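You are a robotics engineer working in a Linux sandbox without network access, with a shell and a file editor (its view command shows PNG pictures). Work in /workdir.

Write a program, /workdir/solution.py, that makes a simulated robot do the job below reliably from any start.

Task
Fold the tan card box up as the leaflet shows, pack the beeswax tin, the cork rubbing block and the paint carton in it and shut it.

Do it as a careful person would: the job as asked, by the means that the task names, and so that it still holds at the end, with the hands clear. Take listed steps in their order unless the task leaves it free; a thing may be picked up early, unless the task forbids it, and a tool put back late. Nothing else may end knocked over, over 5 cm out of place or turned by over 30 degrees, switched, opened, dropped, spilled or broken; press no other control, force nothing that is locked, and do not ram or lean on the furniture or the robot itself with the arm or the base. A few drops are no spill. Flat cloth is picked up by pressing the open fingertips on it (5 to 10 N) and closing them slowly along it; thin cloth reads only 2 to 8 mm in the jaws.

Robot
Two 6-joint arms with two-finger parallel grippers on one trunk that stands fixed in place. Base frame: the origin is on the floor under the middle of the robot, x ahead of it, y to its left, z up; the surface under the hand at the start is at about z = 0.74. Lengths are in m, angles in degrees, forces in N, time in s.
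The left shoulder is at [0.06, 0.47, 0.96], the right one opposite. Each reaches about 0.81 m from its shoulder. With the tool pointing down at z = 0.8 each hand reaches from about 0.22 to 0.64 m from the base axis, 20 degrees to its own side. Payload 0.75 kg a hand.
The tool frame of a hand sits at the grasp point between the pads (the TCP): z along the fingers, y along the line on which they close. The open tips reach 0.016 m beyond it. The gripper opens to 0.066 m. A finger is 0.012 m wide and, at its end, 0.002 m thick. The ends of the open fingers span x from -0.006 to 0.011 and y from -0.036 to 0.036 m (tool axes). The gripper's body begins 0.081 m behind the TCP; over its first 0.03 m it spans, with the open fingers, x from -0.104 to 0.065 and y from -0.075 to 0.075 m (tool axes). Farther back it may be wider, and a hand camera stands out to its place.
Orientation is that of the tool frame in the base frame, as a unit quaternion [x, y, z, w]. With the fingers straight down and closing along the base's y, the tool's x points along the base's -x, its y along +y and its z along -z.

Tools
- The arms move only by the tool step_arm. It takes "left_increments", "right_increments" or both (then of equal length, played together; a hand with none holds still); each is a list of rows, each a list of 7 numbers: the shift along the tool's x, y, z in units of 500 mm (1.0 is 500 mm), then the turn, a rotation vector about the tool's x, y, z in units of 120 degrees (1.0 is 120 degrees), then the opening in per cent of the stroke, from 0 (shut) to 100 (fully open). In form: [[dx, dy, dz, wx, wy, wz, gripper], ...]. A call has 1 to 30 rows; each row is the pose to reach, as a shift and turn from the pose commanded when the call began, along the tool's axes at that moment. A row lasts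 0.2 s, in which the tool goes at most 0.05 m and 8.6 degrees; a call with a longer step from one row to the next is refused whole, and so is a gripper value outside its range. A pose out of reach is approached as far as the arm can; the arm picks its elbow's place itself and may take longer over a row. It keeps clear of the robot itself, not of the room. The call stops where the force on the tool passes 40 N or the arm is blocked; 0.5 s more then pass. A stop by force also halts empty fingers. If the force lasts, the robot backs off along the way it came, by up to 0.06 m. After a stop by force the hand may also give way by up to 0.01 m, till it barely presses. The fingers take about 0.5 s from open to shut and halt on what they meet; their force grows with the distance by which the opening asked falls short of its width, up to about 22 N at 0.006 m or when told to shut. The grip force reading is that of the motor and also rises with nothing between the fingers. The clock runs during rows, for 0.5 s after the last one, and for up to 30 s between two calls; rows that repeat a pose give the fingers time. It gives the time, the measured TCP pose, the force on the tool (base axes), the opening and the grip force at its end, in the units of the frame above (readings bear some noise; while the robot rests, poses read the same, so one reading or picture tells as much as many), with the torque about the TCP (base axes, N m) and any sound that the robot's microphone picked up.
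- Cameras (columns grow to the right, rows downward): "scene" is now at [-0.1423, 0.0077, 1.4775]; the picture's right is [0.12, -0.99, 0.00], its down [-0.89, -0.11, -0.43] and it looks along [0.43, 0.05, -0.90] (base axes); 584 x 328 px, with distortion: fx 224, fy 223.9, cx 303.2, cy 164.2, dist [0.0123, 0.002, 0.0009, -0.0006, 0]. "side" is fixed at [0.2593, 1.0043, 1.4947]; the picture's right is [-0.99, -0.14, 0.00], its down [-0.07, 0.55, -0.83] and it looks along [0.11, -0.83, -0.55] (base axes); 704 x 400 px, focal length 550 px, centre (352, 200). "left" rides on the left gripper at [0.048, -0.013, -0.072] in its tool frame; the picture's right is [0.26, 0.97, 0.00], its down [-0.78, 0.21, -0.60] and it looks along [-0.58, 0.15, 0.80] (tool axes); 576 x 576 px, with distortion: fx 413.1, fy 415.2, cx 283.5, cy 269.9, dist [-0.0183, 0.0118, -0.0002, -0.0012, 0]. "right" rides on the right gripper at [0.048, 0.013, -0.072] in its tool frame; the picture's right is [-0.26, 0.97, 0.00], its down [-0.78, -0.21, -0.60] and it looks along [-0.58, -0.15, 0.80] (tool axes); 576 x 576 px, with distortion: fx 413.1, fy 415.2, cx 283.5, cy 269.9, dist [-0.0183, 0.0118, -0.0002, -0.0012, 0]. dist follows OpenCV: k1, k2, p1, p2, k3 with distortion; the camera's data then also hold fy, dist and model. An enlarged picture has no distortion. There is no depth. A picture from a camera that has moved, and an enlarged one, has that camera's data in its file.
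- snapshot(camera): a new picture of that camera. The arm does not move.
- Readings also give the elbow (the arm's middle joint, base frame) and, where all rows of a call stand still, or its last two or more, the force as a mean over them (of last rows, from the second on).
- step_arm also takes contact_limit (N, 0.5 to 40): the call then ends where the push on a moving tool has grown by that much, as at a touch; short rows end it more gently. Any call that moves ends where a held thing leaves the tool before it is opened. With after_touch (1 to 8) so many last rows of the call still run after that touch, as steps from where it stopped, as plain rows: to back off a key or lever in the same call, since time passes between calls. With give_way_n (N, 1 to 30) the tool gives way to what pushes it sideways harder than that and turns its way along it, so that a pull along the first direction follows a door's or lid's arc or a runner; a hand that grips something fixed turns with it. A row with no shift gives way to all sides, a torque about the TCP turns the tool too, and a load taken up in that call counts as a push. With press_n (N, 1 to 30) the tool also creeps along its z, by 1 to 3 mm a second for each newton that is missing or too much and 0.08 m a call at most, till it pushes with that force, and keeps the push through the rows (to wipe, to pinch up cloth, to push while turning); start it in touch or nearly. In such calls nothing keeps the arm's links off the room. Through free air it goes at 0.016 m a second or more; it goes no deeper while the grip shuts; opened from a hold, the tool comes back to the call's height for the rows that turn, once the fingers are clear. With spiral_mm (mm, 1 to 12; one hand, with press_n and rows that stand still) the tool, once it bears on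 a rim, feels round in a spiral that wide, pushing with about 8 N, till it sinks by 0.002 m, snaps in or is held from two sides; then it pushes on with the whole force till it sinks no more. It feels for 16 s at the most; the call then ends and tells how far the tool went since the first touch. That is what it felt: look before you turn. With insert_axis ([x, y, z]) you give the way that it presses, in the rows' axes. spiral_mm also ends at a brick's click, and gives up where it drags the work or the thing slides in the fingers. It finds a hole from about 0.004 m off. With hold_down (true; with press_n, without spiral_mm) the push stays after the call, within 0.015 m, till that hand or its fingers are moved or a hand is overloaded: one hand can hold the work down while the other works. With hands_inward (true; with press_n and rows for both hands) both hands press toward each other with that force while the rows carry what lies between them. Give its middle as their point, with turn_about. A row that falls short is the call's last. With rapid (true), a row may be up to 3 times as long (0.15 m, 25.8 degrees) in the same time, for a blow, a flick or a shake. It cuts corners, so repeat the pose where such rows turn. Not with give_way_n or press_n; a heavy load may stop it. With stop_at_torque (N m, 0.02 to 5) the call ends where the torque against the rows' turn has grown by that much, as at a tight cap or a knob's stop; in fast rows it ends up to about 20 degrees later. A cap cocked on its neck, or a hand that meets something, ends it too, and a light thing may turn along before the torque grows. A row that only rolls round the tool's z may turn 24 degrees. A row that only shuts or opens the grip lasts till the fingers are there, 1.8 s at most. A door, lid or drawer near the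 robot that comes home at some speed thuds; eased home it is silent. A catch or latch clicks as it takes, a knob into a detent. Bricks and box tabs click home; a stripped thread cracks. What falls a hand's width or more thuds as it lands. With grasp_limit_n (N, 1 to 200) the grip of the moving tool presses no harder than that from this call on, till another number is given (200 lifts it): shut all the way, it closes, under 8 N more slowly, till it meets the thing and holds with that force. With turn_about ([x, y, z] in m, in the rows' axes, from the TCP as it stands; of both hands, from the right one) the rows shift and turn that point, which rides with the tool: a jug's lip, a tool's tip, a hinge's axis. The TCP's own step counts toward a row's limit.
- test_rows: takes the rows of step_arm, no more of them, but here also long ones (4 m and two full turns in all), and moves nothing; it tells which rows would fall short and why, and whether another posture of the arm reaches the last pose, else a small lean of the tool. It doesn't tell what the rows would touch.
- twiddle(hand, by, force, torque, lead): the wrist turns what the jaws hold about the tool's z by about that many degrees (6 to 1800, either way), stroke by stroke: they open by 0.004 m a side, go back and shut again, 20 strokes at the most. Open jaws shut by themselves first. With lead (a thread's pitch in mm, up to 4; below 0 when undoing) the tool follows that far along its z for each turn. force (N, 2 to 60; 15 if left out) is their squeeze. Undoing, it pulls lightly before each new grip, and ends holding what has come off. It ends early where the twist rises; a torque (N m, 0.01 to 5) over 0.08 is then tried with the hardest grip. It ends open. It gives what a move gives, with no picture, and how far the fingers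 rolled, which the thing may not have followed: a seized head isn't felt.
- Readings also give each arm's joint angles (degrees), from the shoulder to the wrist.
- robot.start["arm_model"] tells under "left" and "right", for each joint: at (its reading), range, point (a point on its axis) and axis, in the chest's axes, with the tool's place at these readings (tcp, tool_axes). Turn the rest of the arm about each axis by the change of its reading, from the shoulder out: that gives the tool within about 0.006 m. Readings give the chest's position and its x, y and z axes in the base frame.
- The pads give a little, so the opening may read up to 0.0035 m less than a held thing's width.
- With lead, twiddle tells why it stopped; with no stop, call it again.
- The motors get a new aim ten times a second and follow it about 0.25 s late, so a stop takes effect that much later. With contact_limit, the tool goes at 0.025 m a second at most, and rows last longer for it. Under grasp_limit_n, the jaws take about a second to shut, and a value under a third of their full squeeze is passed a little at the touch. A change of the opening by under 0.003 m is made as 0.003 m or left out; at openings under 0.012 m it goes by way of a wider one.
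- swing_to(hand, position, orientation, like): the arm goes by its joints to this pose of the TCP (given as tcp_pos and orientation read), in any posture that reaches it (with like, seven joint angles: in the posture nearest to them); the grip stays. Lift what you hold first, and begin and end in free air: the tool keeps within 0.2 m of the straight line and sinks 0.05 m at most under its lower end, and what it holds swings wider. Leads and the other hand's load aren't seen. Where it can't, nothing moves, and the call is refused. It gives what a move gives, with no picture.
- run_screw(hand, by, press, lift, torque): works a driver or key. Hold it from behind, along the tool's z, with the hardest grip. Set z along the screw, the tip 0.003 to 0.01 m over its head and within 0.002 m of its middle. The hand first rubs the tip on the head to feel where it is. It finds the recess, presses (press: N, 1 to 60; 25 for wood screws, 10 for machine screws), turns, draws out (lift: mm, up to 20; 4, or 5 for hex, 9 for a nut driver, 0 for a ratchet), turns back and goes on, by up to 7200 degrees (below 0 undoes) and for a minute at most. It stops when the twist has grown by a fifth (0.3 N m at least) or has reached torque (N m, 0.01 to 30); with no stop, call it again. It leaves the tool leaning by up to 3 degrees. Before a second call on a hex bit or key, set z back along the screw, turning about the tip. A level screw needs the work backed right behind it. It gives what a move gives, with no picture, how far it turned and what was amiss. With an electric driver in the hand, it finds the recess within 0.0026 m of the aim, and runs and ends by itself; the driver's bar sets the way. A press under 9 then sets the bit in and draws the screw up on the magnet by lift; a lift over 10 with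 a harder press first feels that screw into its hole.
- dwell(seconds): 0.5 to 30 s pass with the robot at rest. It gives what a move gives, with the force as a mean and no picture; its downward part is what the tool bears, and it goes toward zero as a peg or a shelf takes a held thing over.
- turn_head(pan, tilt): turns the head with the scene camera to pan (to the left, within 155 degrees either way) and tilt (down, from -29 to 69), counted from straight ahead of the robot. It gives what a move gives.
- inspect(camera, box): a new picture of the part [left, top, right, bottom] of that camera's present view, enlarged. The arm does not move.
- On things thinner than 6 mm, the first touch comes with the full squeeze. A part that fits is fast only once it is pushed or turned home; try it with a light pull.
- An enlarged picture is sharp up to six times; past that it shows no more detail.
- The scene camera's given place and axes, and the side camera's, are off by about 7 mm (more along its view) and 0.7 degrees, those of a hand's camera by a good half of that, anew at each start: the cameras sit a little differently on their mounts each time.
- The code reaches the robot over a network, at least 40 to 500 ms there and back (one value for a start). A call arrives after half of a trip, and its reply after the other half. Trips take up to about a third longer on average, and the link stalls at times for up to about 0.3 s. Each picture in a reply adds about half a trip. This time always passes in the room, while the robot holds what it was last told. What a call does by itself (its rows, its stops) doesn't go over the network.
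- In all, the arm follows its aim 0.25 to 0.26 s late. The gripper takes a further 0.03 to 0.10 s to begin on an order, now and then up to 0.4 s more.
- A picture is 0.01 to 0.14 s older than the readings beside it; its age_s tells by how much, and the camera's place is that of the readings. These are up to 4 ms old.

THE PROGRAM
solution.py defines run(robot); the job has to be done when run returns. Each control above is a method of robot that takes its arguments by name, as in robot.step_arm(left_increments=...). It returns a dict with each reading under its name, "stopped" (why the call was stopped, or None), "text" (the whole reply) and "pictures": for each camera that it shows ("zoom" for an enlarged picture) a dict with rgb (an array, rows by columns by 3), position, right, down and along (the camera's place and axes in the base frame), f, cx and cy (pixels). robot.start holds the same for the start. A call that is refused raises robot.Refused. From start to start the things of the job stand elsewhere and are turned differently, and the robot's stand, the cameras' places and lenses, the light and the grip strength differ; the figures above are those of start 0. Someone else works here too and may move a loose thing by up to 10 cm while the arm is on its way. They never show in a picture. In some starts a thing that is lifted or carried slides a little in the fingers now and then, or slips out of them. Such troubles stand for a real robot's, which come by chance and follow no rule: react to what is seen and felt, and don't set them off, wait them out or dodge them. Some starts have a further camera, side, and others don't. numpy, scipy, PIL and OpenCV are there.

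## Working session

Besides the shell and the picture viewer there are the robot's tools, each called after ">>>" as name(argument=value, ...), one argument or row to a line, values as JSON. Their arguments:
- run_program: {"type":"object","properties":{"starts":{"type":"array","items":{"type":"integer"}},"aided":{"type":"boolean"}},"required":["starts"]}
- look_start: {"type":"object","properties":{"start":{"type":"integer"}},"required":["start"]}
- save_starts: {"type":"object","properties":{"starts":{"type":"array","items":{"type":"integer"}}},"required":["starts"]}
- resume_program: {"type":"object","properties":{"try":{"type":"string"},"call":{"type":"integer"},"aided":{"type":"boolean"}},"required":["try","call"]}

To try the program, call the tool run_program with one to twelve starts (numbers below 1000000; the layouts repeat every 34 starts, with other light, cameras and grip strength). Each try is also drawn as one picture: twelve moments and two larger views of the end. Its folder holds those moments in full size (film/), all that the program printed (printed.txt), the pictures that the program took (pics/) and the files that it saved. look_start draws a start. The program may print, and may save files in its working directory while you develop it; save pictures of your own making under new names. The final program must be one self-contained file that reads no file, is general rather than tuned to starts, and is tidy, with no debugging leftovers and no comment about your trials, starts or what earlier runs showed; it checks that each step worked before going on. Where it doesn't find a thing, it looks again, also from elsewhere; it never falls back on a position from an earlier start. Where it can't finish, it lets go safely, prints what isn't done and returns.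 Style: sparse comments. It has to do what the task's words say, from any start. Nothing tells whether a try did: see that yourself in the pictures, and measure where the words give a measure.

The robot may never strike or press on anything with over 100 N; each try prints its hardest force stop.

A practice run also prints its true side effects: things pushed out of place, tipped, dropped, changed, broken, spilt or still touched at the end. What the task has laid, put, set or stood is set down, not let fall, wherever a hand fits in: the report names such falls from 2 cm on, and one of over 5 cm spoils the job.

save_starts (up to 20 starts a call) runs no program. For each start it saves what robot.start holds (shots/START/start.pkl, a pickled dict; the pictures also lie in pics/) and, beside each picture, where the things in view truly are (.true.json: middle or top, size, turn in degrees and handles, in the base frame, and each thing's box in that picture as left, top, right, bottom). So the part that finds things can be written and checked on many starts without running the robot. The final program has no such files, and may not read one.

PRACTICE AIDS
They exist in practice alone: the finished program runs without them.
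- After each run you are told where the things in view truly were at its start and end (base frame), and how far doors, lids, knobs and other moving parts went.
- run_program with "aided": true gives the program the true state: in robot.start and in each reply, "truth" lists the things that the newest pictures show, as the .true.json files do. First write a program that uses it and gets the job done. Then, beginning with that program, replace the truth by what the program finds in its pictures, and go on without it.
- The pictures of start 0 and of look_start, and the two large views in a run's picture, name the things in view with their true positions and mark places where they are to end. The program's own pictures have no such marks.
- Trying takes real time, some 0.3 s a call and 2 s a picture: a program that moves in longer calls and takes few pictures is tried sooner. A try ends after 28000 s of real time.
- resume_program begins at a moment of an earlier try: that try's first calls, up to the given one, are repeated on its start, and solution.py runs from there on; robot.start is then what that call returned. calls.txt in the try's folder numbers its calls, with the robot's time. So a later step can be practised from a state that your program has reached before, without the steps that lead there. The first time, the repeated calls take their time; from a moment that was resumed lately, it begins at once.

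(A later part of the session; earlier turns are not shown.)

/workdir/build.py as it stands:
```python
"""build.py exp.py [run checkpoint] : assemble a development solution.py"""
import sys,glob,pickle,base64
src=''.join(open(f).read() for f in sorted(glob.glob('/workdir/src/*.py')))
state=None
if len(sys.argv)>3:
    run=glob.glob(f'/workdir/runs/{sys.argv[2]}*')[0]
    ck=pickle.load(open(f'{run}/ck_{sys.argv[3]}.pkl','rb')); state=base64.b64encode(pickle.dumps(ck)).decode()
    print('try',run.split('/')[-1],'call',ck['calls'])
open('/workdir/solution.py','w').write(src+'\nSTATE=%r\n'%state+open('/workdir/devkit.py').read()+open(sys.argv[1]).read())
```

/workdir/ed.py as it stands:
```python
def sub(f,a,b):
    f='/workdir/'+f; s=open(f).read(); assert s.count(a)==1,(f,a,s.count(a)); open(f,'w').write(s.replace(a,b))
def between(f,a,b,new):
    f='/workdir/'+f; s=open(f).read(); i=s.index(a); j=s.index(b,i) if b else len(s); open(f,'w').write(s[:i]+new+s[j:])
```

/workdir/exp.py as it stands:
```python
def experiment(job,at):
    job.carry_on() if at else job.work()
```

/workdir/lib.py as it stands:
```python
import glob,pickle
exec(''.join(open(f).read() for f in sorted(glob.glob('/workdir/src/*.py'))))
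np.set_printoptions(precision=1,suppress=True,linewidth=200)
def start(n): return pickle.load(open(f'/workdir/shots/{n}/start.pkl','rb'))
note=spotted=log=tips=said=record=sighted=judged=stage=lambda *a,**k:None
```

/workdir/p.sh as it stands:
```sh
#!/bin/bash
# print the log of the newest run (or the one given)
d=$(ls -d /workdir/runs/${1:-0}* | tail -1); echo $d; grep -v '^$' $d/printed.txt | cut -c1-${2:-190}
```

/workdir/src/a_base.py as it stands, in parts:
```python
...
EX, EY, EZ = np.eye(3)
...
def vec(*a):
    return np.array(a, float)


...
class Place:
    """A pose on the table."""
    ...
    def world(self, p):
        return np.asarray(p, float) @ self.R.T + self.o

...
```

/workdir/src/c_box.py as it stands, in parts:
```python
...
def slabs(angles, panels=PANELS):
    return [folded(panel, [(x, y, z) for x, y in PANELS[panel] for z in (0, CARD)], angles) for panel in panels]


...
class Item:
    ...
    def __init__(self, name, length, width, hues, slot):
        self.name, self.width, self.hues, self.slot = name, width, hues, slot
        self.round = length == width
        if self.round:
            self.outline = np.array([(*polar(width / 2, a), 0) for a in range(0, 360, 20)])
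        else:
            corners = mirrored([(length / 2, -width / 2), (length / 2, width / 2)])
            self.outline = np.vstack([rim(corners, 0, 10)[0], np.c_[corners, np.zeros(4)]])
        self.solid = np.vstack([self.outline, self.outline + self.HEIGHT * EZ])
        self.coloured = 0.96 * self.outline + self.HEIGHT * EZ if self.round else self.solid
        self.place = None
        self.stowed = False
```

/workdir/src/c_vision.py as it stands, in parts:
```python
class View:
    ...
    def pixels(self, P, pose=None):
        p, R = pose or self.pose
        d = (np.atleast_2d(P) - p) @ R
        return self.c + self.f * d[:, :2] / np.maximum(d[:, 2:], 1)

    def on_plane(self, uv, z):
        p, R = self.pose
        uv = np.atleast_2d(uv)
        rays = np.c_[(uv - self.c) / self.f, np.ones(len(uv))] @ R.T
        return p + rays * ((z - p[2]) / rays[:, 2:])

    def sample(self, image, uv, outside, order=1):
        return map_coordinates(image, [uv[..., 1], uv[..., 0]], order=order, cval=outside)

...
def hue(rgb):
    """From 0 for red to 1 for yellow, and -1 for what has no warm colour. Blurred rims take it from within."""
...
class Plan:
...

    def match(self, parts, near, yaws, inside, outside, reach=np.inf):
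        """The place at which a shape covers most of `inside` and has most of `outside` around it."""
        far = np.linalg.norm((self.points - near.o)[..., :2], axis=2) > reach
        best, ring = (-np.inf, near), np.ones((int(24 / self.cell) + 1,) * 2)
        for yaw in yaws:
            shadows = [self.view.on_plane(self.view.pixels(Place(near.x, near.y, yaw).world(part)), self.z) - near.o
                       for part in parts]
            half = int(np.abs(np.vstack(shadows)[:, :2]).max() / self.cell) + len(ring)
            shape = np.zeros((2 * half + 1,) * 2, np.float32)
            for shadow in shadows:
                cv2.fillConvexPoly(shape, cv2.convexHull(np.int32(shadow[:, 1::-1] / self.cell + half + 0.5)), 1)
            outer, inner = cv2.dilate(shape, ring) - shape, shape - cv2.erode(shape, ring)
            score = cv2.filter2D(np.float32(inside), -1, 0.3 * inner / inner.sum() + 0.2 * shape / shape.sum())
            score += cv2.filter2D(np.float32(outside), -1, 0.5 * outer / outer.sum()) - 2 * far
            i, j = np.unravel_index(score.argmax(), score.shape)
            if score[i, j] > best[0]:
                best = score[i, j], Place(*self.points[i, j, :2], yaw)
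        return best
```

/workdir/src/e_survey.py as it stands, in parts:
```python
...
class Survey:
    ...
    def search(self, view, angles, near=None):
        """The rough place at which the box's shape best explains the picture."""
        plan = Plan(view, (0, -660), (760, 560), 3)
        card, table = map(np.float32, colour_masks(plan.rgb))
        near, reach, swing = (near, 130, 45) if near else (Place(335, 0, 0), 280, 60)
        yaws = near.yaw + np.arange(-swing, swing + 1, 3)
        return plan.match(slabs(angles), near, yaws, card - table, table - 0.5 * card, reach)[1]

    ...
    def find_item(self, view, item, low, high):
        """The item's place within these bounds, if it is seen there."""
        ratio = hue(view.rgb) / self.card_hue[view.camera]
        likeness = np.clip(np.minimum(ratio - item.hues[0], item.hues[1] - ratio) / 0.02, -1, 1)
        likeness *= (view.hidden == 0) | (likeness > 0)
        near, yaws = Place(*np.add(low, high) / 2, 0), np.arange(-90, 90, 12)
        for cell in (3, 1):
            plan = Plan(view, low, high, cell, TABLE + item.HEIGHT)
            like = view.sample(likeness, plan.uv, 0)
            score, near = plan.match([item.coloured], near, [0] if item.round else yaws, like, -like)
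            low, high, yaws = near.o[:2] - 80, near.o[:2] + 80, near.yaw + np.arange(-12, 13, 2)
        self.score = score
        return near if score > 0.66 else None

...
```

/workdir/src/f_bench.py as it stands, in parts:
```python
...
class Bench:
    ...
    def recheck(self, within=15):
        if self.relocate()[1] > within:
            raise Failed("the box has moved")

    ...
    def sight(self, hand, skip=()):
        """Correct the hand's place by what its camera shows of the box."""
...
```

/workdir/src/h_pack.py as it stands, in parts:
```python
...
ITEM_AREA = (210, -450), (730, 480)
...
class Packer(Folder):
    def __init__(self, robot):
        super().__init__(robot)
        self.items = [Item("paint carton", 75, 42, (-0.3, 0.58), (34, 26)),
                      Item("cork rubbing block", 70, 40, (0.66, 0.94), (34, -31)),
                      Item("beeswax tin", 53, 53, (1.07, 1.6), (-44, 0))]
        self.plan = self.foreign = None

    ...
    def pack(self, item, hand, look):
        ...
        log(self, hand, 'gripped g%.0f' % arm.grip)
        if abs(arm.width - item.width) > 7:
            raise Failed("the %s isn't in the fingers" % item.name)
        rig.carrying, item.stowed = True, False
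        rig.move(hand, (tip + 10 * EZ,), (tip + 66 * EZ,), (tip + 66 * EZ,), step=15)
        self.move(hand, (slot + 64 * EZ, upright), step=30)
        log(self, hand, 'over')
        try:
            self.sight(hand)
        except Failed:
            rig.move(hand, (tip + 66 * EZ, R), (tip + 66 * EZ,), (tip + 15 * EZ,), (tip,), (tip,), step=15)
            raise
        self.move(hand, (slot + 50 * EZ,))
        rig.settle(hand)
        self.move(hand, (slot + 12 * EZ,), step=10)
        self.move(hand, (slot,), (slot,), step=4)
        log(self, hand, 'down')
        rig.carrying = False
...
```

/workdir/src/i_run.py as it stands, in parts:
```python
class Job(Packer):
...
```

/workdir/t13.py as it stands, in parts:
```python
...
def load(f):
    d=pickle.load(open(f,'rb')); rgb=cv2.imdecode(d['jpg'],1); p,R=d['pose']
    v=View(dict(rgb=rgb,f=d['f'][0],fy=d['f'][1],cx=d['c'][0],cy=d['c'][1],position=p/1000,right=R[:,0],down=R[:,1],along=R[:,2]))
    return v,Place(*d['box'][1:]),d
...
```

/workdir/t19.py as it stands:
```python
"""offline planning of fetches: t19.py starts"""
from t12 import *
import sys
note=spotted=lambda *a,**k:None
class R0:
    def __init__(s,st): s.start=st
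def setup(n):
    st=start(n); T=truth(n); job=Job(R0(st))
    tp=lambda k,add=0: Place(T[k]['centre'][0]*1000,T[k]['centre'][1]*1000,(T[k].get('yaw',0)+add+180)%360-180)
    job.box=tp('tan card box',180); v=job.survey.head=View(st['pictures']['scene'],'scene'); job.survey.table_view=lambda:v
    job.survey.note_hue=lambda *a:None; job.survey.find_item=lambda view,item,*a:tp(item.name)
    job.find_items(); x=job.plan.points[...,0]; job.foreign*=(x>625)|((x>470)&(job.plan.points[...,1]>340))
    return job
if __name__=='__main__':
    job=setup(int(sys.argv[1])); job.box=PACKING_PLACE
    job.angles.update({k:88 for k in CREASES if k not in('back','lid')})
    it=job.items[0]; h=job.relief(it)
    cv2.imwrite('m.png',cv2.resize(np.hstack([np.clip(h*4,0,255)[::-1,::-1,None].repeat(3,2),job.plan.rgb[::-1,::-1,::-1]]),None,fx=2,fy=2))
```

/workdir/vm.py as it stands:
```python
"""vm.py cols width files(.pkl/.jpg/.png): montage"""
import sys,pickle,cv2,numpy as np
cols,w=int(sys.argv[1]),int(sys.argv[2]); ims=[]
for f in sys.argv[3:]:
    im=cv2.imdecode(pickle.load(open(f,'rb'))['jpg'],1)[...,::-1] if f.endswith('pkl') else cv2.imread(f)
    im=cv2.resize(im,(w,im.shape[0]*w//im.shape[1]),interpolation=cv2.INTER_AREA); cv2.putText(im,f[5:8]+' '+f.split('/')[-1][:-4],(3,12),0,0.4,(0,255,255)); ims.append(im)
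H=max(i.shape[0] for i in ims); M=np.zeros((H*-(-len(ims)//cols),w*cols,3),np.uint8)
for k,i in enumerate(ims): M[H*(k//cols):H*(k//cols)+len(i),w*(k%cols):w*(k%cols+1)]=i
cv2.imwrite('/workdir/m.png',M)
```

>>> resume_program(
  try="056_start7",
  call=473,
  aided=true,
)

```text
start 7: the program ran to its end; ended at 1062 s after 76 calls; force stops 0; side effects: none; picture: runs/060_start7/film.png
truly, at the start (base frame, m): tan card box middle [0.382, -0.002, 0.741], turned -179.0 degrees; beeswax tin middle [0.594, -0.267, 0.75], turned 9.0 degrees; tan card box inside top [0.382, -0.004, 0.743], turned -179.0 degrees; cork rubbing block middle [0.614, -0.112, 0.75], turned 108.0 degrees; paint carton middle [0.589, 0.057, 0.75], turned -151.0 degrees; tan card box front wall middle [0.38, 0.109, 0.741], turned to -0.0 degrees (shut 90.0, open 0.0); tan card box wall top middle [0.38, 0.137, 0.741], turned to -0.0 degrees (shut 90.0, open 0.0); tan card box right front ear middle [0.264, 0.108, 0.741], turned to -0.0 degrees (shut 90.0, open 0.0); tan card box right side middle [0.266, -0.005, 0.741], turned to 0.0 degrees (shut 90.0, open 0.0); tan card box inner wall middle [0.379, 0.164, 0.741], turned to -0.0 degrees (shut 90.0, open 0.0); tan card box left front ear middle [0.496, 0.112, 0.741], turned to -0.0 degrees (shut 90.0, open 0.0); tan card box left side middle [0.499, 0.0, 0.741], turned to 0.0 degrees (shut 90.0, open 0.0); tan card box back wall middle [0.385, -0.114, 0.741], turned to -0.0 degrees (shut 90.0, open 0.0); tan card box right lid wing middle [0.281, -0.225, 0.741], turned to 0.0 degrees (shut 90.0, open 0.0); tan card box right back ear middle [0.269, -0.115, 0.741], turned to 0.0 degrees (shut 90.0, open 0.0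); tan card box lid middle [0.387, -0.22, 0.741], turned to 0.0 degrees (shut 90.0, open 0.0)
truly, at the end (base frame, m): tan card box middle [0.319, 0.012, 0.741], turned 179.0 degrees; beeswax tin middle [0.273, 0.013, 0.753], turned -52.0 degrees; tan card box inside top [0.319, 0.011, 0.743], turned 179.0 degrees; cork rubbing block middle [0.614, -0.112, 0.75], turned 108.0 degrees; paint carton middle [0.35, 0.045, 0.753], turned 179.0 degrees; tan card box lid flap middle [0.311, -0.291, 0.761], turned to 75.5 degrees (shut 90.0, open 0.0); tan card box left lid wing middle [0.399, -0.21, 0.76], turned to 93.4 degrees (shut 90.0, open 0.0); tan card box right lid wing middle [0.226, -0.206, 0.761], turned to 89.4 degrees (shut 90.0, open 0.0); tan card box lid middle [0.314, -0.205, 0.741], turned to -0.0 degrees (shut 90.0, open 0.0); tapered walnut key middle [0.582, 0.395, 0.757], turned -90.0 degrees; brass pivot pin middle [0.579, 0.479, 0.756], turned -90.0 degrees; tapered walnut key middle [0.582, 0.353, 0.757], turned -90.0 degrees; walnut treadle bar middle [0.582, 0.437, 0.756], turned -90.0 degrees; pin rest middle [0.582, 0.395, 0.747], turned -90.0 degrees; tapered walnut key middle [0.582, 0.311, 0.757], turned -90.0 degrees; tan card box wall top middle [0.321, 0.096, 0.791], turned to 82.8 degrees (shut 90.0, open 0.0)
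truly, parts that move: tan card box front wall turns from 90 (shut) to 0 (open) degrees: -0 at the start, -0 to 89.5 on the way, 89.5 at the end; tan card box wall top turns from 90 (shut) to 0 (open) degrees: -0 at the start, -0 to 82.8 on the way, 82.8 at the end; tan card box right front ear turns from 90 (shut) to 0 (open) degrees: -0 at the start, -0 to -0 on the way, -0 at the end; tan card box right side turns from 90 (shut) to 0 (open) degrees: 0 at the start, 0 to 88.8 on the way, 88.8 at the end; tan card box inner wall turns from 90 (shut) to 0 (open) degrees: -0 at the start, -0 to 96.3 on the way, 96.3 at the end; tan card box left front ear turns from 90 (shut) to 0 (open) degrees: -0 at the start, -0 to -0 on the way, -0 at the end; tan card box left side turns from 90 (shut) to 0 (open) degrees: 0 at the start, 0 to 88.8 on the way, 88.8 at the end; tan card box back wall turns from 90 (shut) to 0 (open) degrees: -0 at the start, -0.4 to -0 on the way, 0 at the end
k rubbing block right 210 108 560 cork None 0.65 true [0.614, -0.112, 0.75] Trouble in fetching the cork rubbing block: the cork rubbing block isn't where it was

  = (323,5,-1.6)  #527 
>> fetching the cork rubbing block slide cork rubbing block right 210 108 560 cork None 0.65 true [0.614, -0.112, 0.75] Trouble in fetching the cork rubbing block: the cork rubbing block isn't where it was

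  = (323,5,-1.6)  #534 
>> fetching the cork rubbing block slide cork rubbing block right 210 108 560 cork None 0.62 true [0.614, -0.112, 0.75] Trouble in fetching the cork rubbing block: the cork rubbing block isn't where it was

  = (323,5,-1.6)  #541 
>> fetching the cork rubbing block slide cork rubbing block right 210 108 560 cork None 0.64 true [0.614, -0.112, 0.75] Trouble in fetching the cork rubbing block: the cork rubbing block isn't where it was

  = (323,5,-1.6)  #548 
FAILED fetching the cork rubbing block doesn't succeed ['experiment:1636', 'carry_on:1520'] 
clock 1062 real 131 cpu 9
```

```bash
cd /workdir && ./p.sh
```

```text
/workdir/runs/060_start7
#473 
  pain (594,49,28.0) 0.93 e[ 5. -8.] cork (617,-120,-72.0) 0.88 e[ 3. -8.] bees (279,5,0.0) 0.89 e[ 6. -7.] 
>> fetching the cork rubbing block slide cork rubbing block right 210 108 560 cork None 0.65 true [0.614, -0.112, 0.75] Trouble in fetching the cork rubbing block: the cork rubbing block isn
  = (323,4,-1.8) box=319,11,-2 WT=83 FL=76 LW=93 RW=89 #480 
>> fetching the paint carton slide paint carton left 140 132 560 pain (592,47,28.0) 0.73 e[  3. -10.] 
  pressed m -2,2,1 w14 F -13,10,12 LS=89 LBE=87 FW=90 IW=96 
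  dragged m -1,1,1 w14 F 14,-9,4 RS=89 
  = (323,4,-1.8)  #493 
  pain (492,132,28.0) 0.94 e[ 5. -9.] 
>> packing the paint carton pain (492,131,28.0) 0.91 e[  5. -10.] 
  gripped g16 m 0,-1,-1 w41 F 4,-4,0  
  over m 0,1,1 w41 F -8,12,0 RBE=88 sight 31 [ 4.7 -7.   1.2] 
  down m 1,1,1 w41 F -6,6,6  
  = (323,5,-1.6) box=319,12,-1 #513 
  pain (358,39,0.0) 0.93 e[ 8. -6.] 
>> fetching the cork rubbing block slide cork rubbing block right 210 108 560 cork None 0.64 true [0.614, -0.112, 0.75] Trouble in fetching the cork rubbing block: the cork rubbing block isn
  = (323,5,-1.6)  #520 
>> fetching the cork rubbing block slide cork rubbing block right 210 108 560 cork None 0.65 true [0.614, -0.112, 0.75] Trouble in fetching the cork rubbing block: the cork rubbing block isn
  = (323,5,-1.6)  #527 
>> fetching the cork rubbing block slide cork rubbing block right 210 108 560 cork None 0.65 true [0.614, -0.112, 0.75] Trouble in fetching the cork rubbing block: the cork rubbing block isn
  = (323,5,-1.6)  #534 
>> fetching the cork rubbing block slide cork rubbing block right 210 108 560 cork None 0.62 true [0.614, -0.112, 0.75] Trouble in fetching the cork rubbing block: the cork rubbing block isn
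  = (323,5,-1.6)  #541 
>> fetching the cork rubbing block slide cork rubbing block right 210 108 560 cork None 0.64 true [0.614, -0.112, 0.75] Trouble in fetching the cork rubbing block: the cork rubbing block isn
  = (323,5,-1.6)  #548 
FAILED fetching the cork rubbing block doesn't succeed ['experiment:1636', 'carry_on:1520'] 
clock 1062 real 131 cpu 9 
```

```bash
cd /workdir && A=runs/060_start7; ls $A | grep -E "view|hand" | tr '\n' ' '; python3 vm.py 3 440 $A/view477.pkl $A/view484.pkl $A/hand5*.jpg
```

```text
hand507.jpg view474.pkl view477.pkl view480.pkl view481.pkl view484.pkl view493.pkl view494.pkl view497.pkl view507.pkl view513.pkl view514.pkl view517.pkl view520.pkl view521.pkl view524.pkl view527.pkl view528.pkl view531.pkl view534.pkl view535.pkl view538.pkl view541.pkl view542.pkl view545.pkl view548.pkl view549.pkl 
```

View /workdir/m.png

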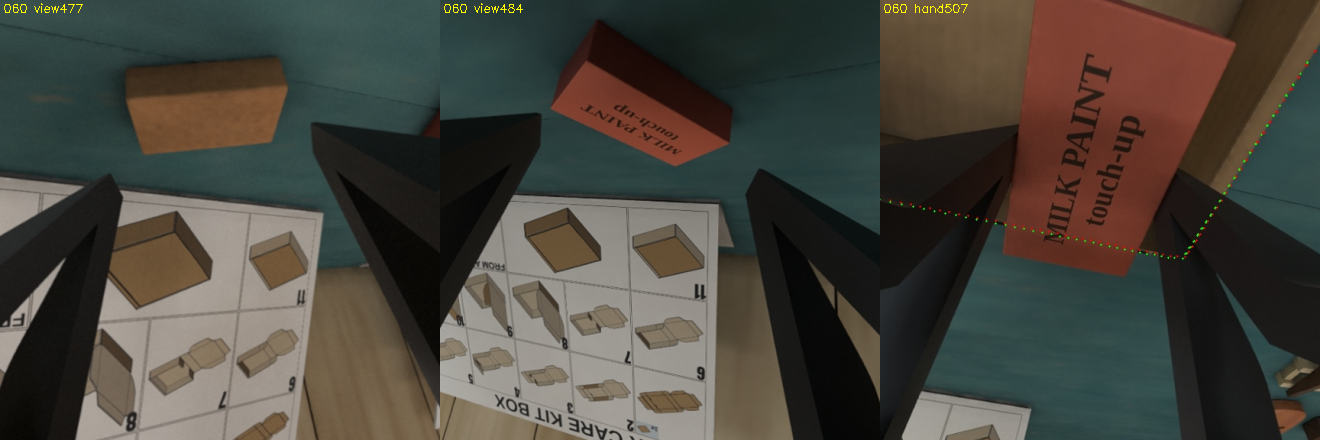

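```bash
cd /workdir && python3 - <<'EOF'
from ed import *
sub('src/e_survey.py','''        likeness *= (view.hidden == 0) | (likeness > 0)
''','')
sub('src/e_survey.py','''            like = view.sample(likeness, plan.uv, 0)
            score, near = plan.match([item.coloured], near, [0] if item.round else yaws, like, -like)''','''            like = view.sample(likeness, plan.uv, 0)
            shown = (view.sample(view.hidden, plan.uv, 1, 0) == 0) | (like > 0)
            score, near = plan.match([item.coloured], near, [0] if item.round else yaws, like * shown, -like)''')
between('src/h_pack.py','            self.sight(hand)','        except Failed','            self.recheck(8)\n')
sub('src/h_pack.py','(34, -31)','(34, -33)')
EOF
cat > t21.py <<'EOF'
from t13 import *
from t19 import R0
job=Job(R0(start(0))); sv=job.survey; tiles=[]
for f in sys.argv[1:]:
    v,box,d=load(f)
    if d['tag']!='items' : continue
    v.camera=d['camera']; sv.card_hue=d['hue']; out=[]
    for it in job.items:
        t=d['truth'].get(it.name); c=vec(*t['centre'])*1000
        u=v.pixels(c)[0]
        if v.camera!='scene' and not(150<u[0]<450 and 0<u[1]<330): 
            p=sv.find_item(v,it,*(np.array(v.on_plane((288,150),760)[0,:2])+k for k in(-90,90))); out.append('(%.2f)'%sv.score); continue
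        p=sv.find_item(v,it,*((c[:2]-90,c[:2]+90) if v.camera!='scene' else ITEM_AREA))
        out.append('%s %.2f %s'%(it.name[:4],sv.score,p and ((p.o-c)[:2].round(),round((p.yaw-t['yaw']+90)%180-90)*(not it.round))))
    print(f[5:8],f[-7:-4],v.camera,*out)
EOF
python3 t21.py runs/060*/view{474,477,484,497,514,517}.pkl runs/056_start0/view{033,036,048,083,160,174}.pkl runs/056_start7/view{452,477}.pkl | sed 's/array//g'
```

```text
060 474 scene pain 0.93 (([ 5., -8.]), -1) cork 0.88 (([ 3., -8.]), 0) bees 0.89 (([ 6., -7.]), 0)
060 477 right (0.49) cork 0.64 None (0.50)
060 484 left pain 0.75 (([  4., -12.]), 5) (0.13) (0.50)
060 497 left pain 0.91 (([  5., -10.]), -1) (0.29) (0.34)
060 514 scene pain 0.93 (([ 8., -6.]), 1) cork 0.89 (([ 3., -8.]), 0) bees 0.86 (([ 5., -7.]), 0)
060 517 right (0.49) cork 0.63 None (0.50)
056 033 scene pain 0.95 (([2., 0.]), 1) cork 0.90 (([1., 1.]), 0) bees 0.93 (([-1.,  0.]), 0)
056 036 left pain 0.78 (([1., 0.]), 1) (0.44) (0.50)
056 048 right (0.50) cork 0.59 None (0.50)
056 083 left (0.14) (0.50) bees 0.88 (([2., 0.]), 0)
056 160 left (0.50) (0.50) bees 0.53 None
056 174 left pain 0.70 (([0., 0.]), 0) (0.48) bees 0.95 (([-1.,  1.]), 0)
056 452 right (0.39) (0.61) bees 0.86 (([ -1., -10.]), 0)
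056 477 right (0.45) cork 0.59 None (0.50)
```

```bash
cd /workdir && cat > t22.py <<'EOF'
from t13 import *
tiles=[]
for f in sys.argv[1:]:
    v,box,d=load(f); r=hue(v.rgb)/d['hue'][d['camera']]; print(d['hue'],np.percentile(r[60:180,200:350][r[60:180,200:350]>0],[5,25,50,75,95]).round(2).tolist())
    tiles.append(np.hstack([v.rgb[:300,100:500,::-1],cv2.applyColorMap(np.uint8(np.clip(r*160,0,255)),cv2.COLORMAP_JET)[:300,100:500]]))
cv2.imwrite('m.png',np.vstack(tiles))
EOF
python3 t22.py runs/060*/view{477,484}.pkl runs/056_start0/view048.pkl
```

```text
{'scene': np.float32(0.54589045), 'left': np.float32(0.55434716), 'right': np.float32(0.52195036)} [0.83, 0.84, 0.86, 0.96, 0.99]
{'scene': np.float32(0.54412484), 'left': np.float32(0.55434716), 'right': np.float32(0.52195036)} [0.31, 0.36, 0.38, 0.38, 0.42]
{'scene': np.float32(0.5678421), 'left': np.float32(0.5488791), 'right': np.float32(0.6056777)} [0.78, 0.79, 0.8, 0.8, 0.81]
```

View /workdir/m.png

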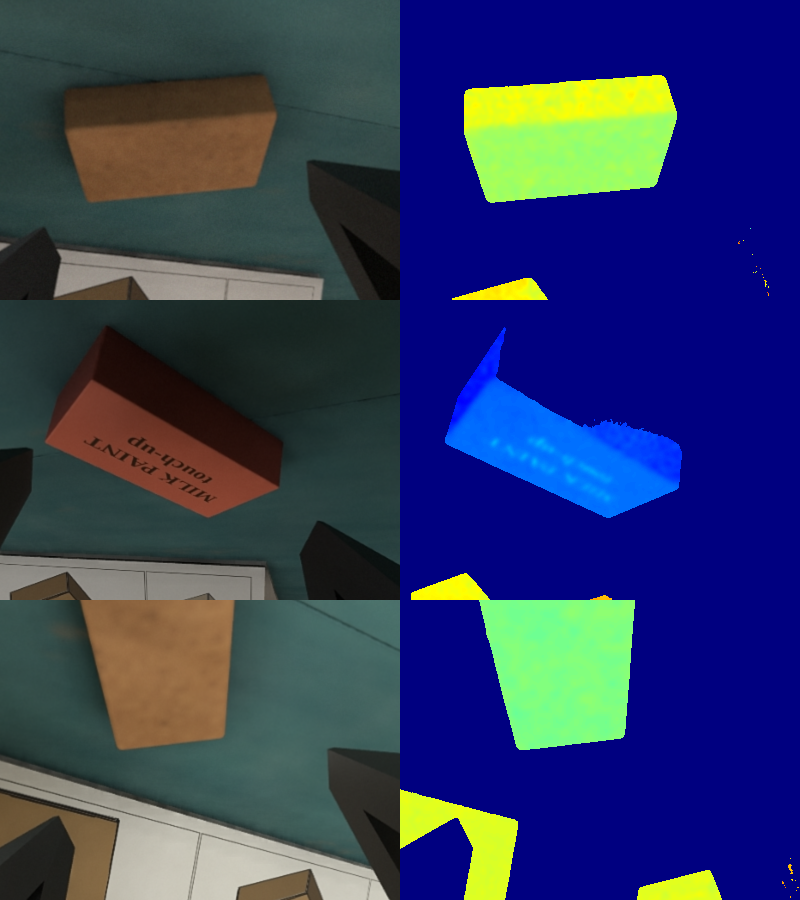

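```bash
cd /workdir && python3 - <<'EOF'
from ed import *
between('src/c_vision.py','    def match(self',None,'''    def match(self, parts, faces, near, yaws, inside, outside, reach=np.inf):
        """The place at which a thing's faces cover most of `inside`, with most of `outside` around its parts."""
        far = np.linalg.norm((self.points - near.o)[..., :2], axis=2) > reach
        best, ring = (-np.inf, near), np.ones((int(24 / self.cell) + 1,) * 2)
        for yaw in yaws:
            shadows = [self.view.on_plane(self.view.pixels(Place(near.x, near.y, yaw).world(part)), self.z) - near.o
                       for part in parts + faces]
            half = int(np.abs(np.vstack(shadows)[:, :2]).max() / self.cell) + len(ring)
            whole, face = np.zeros((2, 2 * half + 1, 2 * half + 1), np.float32)
            for k, shadow in enumerate(shadows):
                corners = cv2.convexHull(np.int32(shadow[:, 1::-1] / self.cell + half + 0.5))
                cv2.fillConvexPoly(whole if k < len(parts) else face, corners, 1)
            outer, inner = cv2.dilate(whole, ring) - whole, face - cv2.erode(face, ring)
            score = cv2.filter2D(np.float32(inside), -1, 0.3 * inner / inner.sum() + 0.2 * face / face.sum())
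            score += cv2.filter2D(np.float32(outside), -1, 0.5 * outer / outer.sum()) - 2 * far
            i, j = np.unravel_index(score.argmax(), score.shape)
            if score[i, j] > best[0]:
                best = score[i, j], Place(*self.points[i, j, :2], yaw)
        return best

''')
sub('src/e_survey.py','plan.match(slabs(angles), near','plan.match(slabs(angles), slabs(angles), near')
sub('src/e_survey.py','plan.match([item.coloured], near, [0] if item.round else yaws, like * shown, -like)','plan.match([item.solid], [item.top], near, yaws[:1] if item.round else yaws, like * shown, -like)')
sub('src/c_box.py','self.coloured = 0.96 * self.outline + self.HEIGHT * EZ if self.round else self.solid','self.top = (0.92 if self.round else 1) * self.outline + self.HEIGHT * EZ')
EOF
python3 t21.py runs/060*/view{474,477,484,497,514,517}.pkl runs/056_start0/view{033,036,048,083,160,174}.pkl runs/056_start7/view{452,477}.pkl | sed 's/array//g'
```

```text
060 474 scene pain 0.97 (([ 4., -8.]), -1) cork 0.97 (([ 1., -8.]), 0) bees 0.99 (([ 8., -7.]), 0)
060 477 right (0.50) cork 0.94 (([ -1., -12.]), 0) (0.50)
060 484 left pain 0.96 (([  2., -10.]), 1) (0.18) (0.48)
060 497 left pain 0.92 (([  4., -10.]), -1) (0.32) (0.35)
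060 514 scene pain 0.96 (([ 6., -6.]), -1) cork 0.97 (([ 1., -8.]), 0) bees 0.98 (([ 8., -7.]), 0)
060 517 right (0.50) cork 0.94 (([ -1., -13.]), 0) (0.50)
056 033 scene pain 0.97 (([1., 0.]), 1) cork 0.97 (([-1.,  1.]), 0) bees 0.99 (([0., 1.]), 0)
056 036 left pain 0.80 (([0., 0.]), 1) (0.45) (0.50)
056 048 right (0.50) cork 0.62 None (0.50)
056 083 left (0.50) (0.50) bees 0.89 (([2., 0.]), 0)
056 160 left (0.50) (0.53) bees 0.55 None
056 174 left pain 0.72 (([-1.,  0.]), 0) (0.48) bees 1.00 (([0., 1.]), 0)
056 452 right (0.41) (0.68) bees 0.90 (([ -1., -11.]), 0)
056 477 right (0.47) cork 0.68 (([  0., -13.]), 0) (0.50)
```

```bash
cd /workdir && sed -i 's/score > 0.66/score > 0.72/' src/e_survey.py && python3 build.py exp.py 056_start7 473
```

```text
try 056_start7 call 473
```

>>> resume_program(
  try="056_start7",
  call=473,
  aided=true,
)

```text
start 7: the program ran to its end; ended at 1099 s after 95 calls; force stops 0; side effects: none; picture: runs/061_start7/film.png
truly, at the start (base frame, m): tan card box middle [0.382, -0.002, 0.741], turned -179.0 degrees; beeswax tin middle [0.594, -0.267, 0.75], turned 9.0 degrees; tan card box inside top [0.382, -0.004, 0.743], turned -179.0 degrees; cork rubbing block middle [0.614, -0.112, 0.75], turned 108.0 degrees; paint carton middle [0.589, 0.057, 0.75], turned -151.0 degrees; tan card box front wall middle [0.38, 0.109, 0.741], turned to -0.0 degrees (shut 90.0, open 0.0); tan card box wall top middle [0.38, 0.137, 0.741], turned to -0.0 degrees (shut 90.0, open 0.0); tan card box right front ear middle [0.264, 0.108, 0.741], turned to -0.0 degrees (shut 90.0, open 0.0); tan card box right side middle [0.266, -0.005, 0.741], turned to 0.0 degrees (shut 90.0, open 0.0); tan card box inner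 wall middle [0.379, 0.164, 0.741], turned to -0.0 degrees (shut 90.0, open 0.0); tan card box left front ear middle [0.496, 0.112, 0.741], turned to -0.0 degrees (shut 90.0, open 0.0); tan card box left side middle [0.499, 0.0, 0.741], turned to 0.0 degrees (shut 90.0, open 0.0); tan card box back wall middle [0.385, -0.114, 0.741], turned to -0.0 degrees (shut 90.0, open 0.0); tan card box right lid wing middle [0.281, -0.225, 0.741], turned to 0.0 degrees (shut 90.0, open 0.0); tan card box right back ear middle [0.269, -0.115, 0.741], turned to 0.0 degrees (shut 90.0, open 0.0); tan card box lid middle [0.387, -0.22, 0.741], turned to 0.0 degrees (shut 90.0, open 0.0)
truly, at the end (base frame, m): tan card box middle [0.319, 0.011, 0.741], turned 178.0 degrees; beeswax tin middle [0.273, 0.012, 0.753], turned -52.0 degrees; tan card box inside top [0.319, 0.01, 0.743], turned 178.0 degrees; cork rubbing block middle [0.559, -0.134, 0.76], turned 109.0 degrees; paint carton middle [0.355, 0.037, 0.753], turned 178.0 degrees; tan card box lid flap middle [0.311, -0.292, 0.761], turned to 75.5 degrees (shut 90.0, open 0.0); tan card box left lid wing middle [0.399, -0.211, 0.76], turned to 93.4 degrees (shut 90.0, open 0.0); tan card box lid middle [0.313, -0.206, 0.742], turned to -0.0 degrees (shut 90.0, open 0.0); tan card box right lid wing middle [0.226, -0.207, 0.761], turned to 89.4 degrees (shut 90.0, open 0.0); tapered walnut key middle [0.582, 0.395, 0.757], turned -90.0 degrees; brass pivot pin middle [0.579, 0.479, 0.756], turned -90.0 degrees; tapered walnut key middle [0.582, 0.353, 0.757], turned -90.0 degrees; walnut treadle bar middle [0.582, 0.437, 0.756], turned -90.0 degrees; pin rest middle [0.582, 0.395, 0.747], turned -90.0 degrees; tapered walnut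 key middle [0.582, 0.311, 0.757], turned -90.0 degrees; tan card box wall top middle [0.321, 0.095, 0.791], turned to 82.8 degrees (shut 90.0, open 0.0)
truly, parts that move: tan card box front wall turns from 90 (shut) to 0 (open) degrees: -0 at the start, -0 to 89.5 on the way, 89.5 at the end; tan card box wall top turns from 90 (shut) to 0 (open) degrees: -0 at the start, -0 to 82.8 on the way, 82.8 at the end; tan card box right front ear turns from 90 (shut) to 0 (open) degrees: -0 at the start, -0 to -0 on the way, -0 at the end; tan card box right side turns from 90 (shut) to 0 (open) degrees: 0 at the start, 0 to 88.8 on the way, 88.8 at the end; tan card box inner wall turns from 90 (shut) to 0 (open) degrees: -0 at the start, -0 to 96.3 on the way, 96.3 at the end; tan card box left front ear turns from 90 (shut) to 0 (open) degrees: -0 at the start, -0 to -0 on the way, -0 at the end; tan card box left side turns from 90 (shut) to 0 (open) degrees: 0 at the start, 0 to 88.8 on the way, 88.8 at the end; tan card box back wall turns from 90 (shut) to 0 (open) degrees: -0 at the start, -0 to -0 on the way, 0 at the end
 dragged m -9,-5,-17 w14 F 12,10,-4  
  = (323,4,-1.8)  #538 cork (596,-129,-72.0) 0.97 e[ 1. -7.] 
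>> fetching the cork rubbing block slide cork rubbing block right 200 90 560 cork (594,-134,-72.0) 0.94 e[ -1. -12.] 
  pressed m 0,-1,1 w14 F 0,-1,7  
  dragged m -8,-4,-16 w14 F 14,9,-4  
  = (323,4,-1.9)  #550 cork (590,-130,-72.0) 0.96 e[ 0. -7.] 
>> fetching the cork rubbing block slide cork rubbing block right 200 84 560 cork (589,-135,-72.0) 0.93 e[ -1. -12.] 
  pressed m -1,-2,1 w14 F -8,-4,11  
  dragged m -9,-2,-14 w14 F 13,9,-4  
  = (323,4,-1.8)  #560 cork (570,-145,-72.0) 0.81 e[ 11. -11.] 
>> fetching the cork rubbing block slide cork rubbing block right 190 60 560 cork None 0.68 true [0.559, -0.134, 0.76] Trouble in fetching the cork rubbing block: the cork rubbing block isn't where it was

  = (323,4,-1.8)  #567 cork (570,-145,-72.0) 0.74 e[ 11. -11.] 
FAILED fetching the cork rubbing block doesn't succeed ['experiment:1638', 'carry_on:1522'] 
clock 1099 real 177 cpu 10
```

```bash
cd /workdir && ./p.sh
```

```text
/workdir/runs/061_start7
#473 
  pain (593,49,28.0) 0.97 e[ 4. -8.] cork (615,-120,-72.0) 0.97 e[ 1. -8.] bees (282,5,-102.0) 0.99 e[ 9. -7.] 
>> fetching the cork rubbing block slide cork rubbing block right 210 108 560 cork (613,-124,-72.0) 0.94 e[ -1. -12.] 
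  pressed m -3,-2,1 w13 F -13,-8,9 box=319,11,-2 LS=89 LBE=87 FL=76 LW=93 
  dragged m -9,-7,-15 w13 F 13,8,-4 RBE=88 WT=83 IW=96 RW=89 
  = (323,4,-1.8)  #483 cork (606,-124,-72.0) 0.97 e[ 0. -7.] 
>> fetching the paint carton slide paint carton left 140 132 560 pain (590,47,30.0) 0.96 e[  1. -10.] 
  pressed m -1,1,1 w13 F -8,7,10 FW=90 
  dragged m 0,-1,1 w13 F 13,-10,3 RS=89 
  = (323,4,-1.8)  #496 
  pain (491,131,28.0) 0.97 e[ 4. -9.] 
>> packing the paint carton pain (491,130,28.0) 0.92 e[  4. -10.] 
  gripped g15 m 0,0,-1 w41 F -7,4,2  
  over m 2,-3,4 w41 F -10,12,-1  
  down m 0,1,-1 w41 F -6,8,3  
  = (323,4,-1.8)  #514 
  pain (361,31,-2.0) 0.96 e[ 6. -6.] 
>> fetching the cork rubbing block slide cork rubbing block right 200 102 560 cork (605,-130,-72.0) 0.94 e[ -1. -13.] 
  pressed m -1,-1,1 w13 F -6,-4,10  
  dragged m -11,-4,-15 w13 F 11,9,-4  
  = (323,4,-1.8)  #525 cork (599,-126,-72.0) 0.97 e[ 0. -7.] 
>> fetching the cork rubbing block slide cork rubbing block right 210 90 560 cork (598,-131,-72.0) 0.94 e[ -1. -12.] 
  pressed m -1,0,0 w14 F 6,4,12  
  dragged m -9,-5,-17 w14 F 12,10,-4  
  = (323,4,-1.8)  #538 cork (596,-129,-72.0) 0.97 e[ 1. -7.] 
>> fetching the cork rubbing block slide cork rubbing block right 200 90 560 cork (594,-134,-72.0) 0.94 e[ -1. -12.] 
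  pressed m 0,-1,1 w14 F 0,-1,7  
  dragged m -8,-4,-16 w14 F 14,9,-4  
  = (323,4,-1.9)  #550 cork (590,-130,-72.0) 0.96 e[ 0. -7.] 
>> fetching the cork rubbing block slide cork rubbing block right 200 84 560 cork (589,-135,-72.0) 0.93 e[ -1. -12.] 
  pressed m -1,-2,1 w14 F -8,-4,11  
  dragged m -9,-2,-14 w14 F 13,9,-4  
  = (323,4,-1.8)  #560 cork (570,-145,-72.0) 0.81 e[ 11. -11.] 
>> fetching the cork rubbing block slide cork rubbing block right 190 60 560 cork None 0.68 true [0.559, -0.134, 0.76] Trouble in fetching the cork rubbing block: the cork rubbing block isn'
  = (323,4,-1.8)  #567 cork (570,-145,-72.0) 0.74 e[ 11. -11.] 
FAILED fetching the cork rubbing block doesn't succeed ['experiment:1638', 'carry_on:1522'] 
clock 1099 real 177 cpu 10 
```

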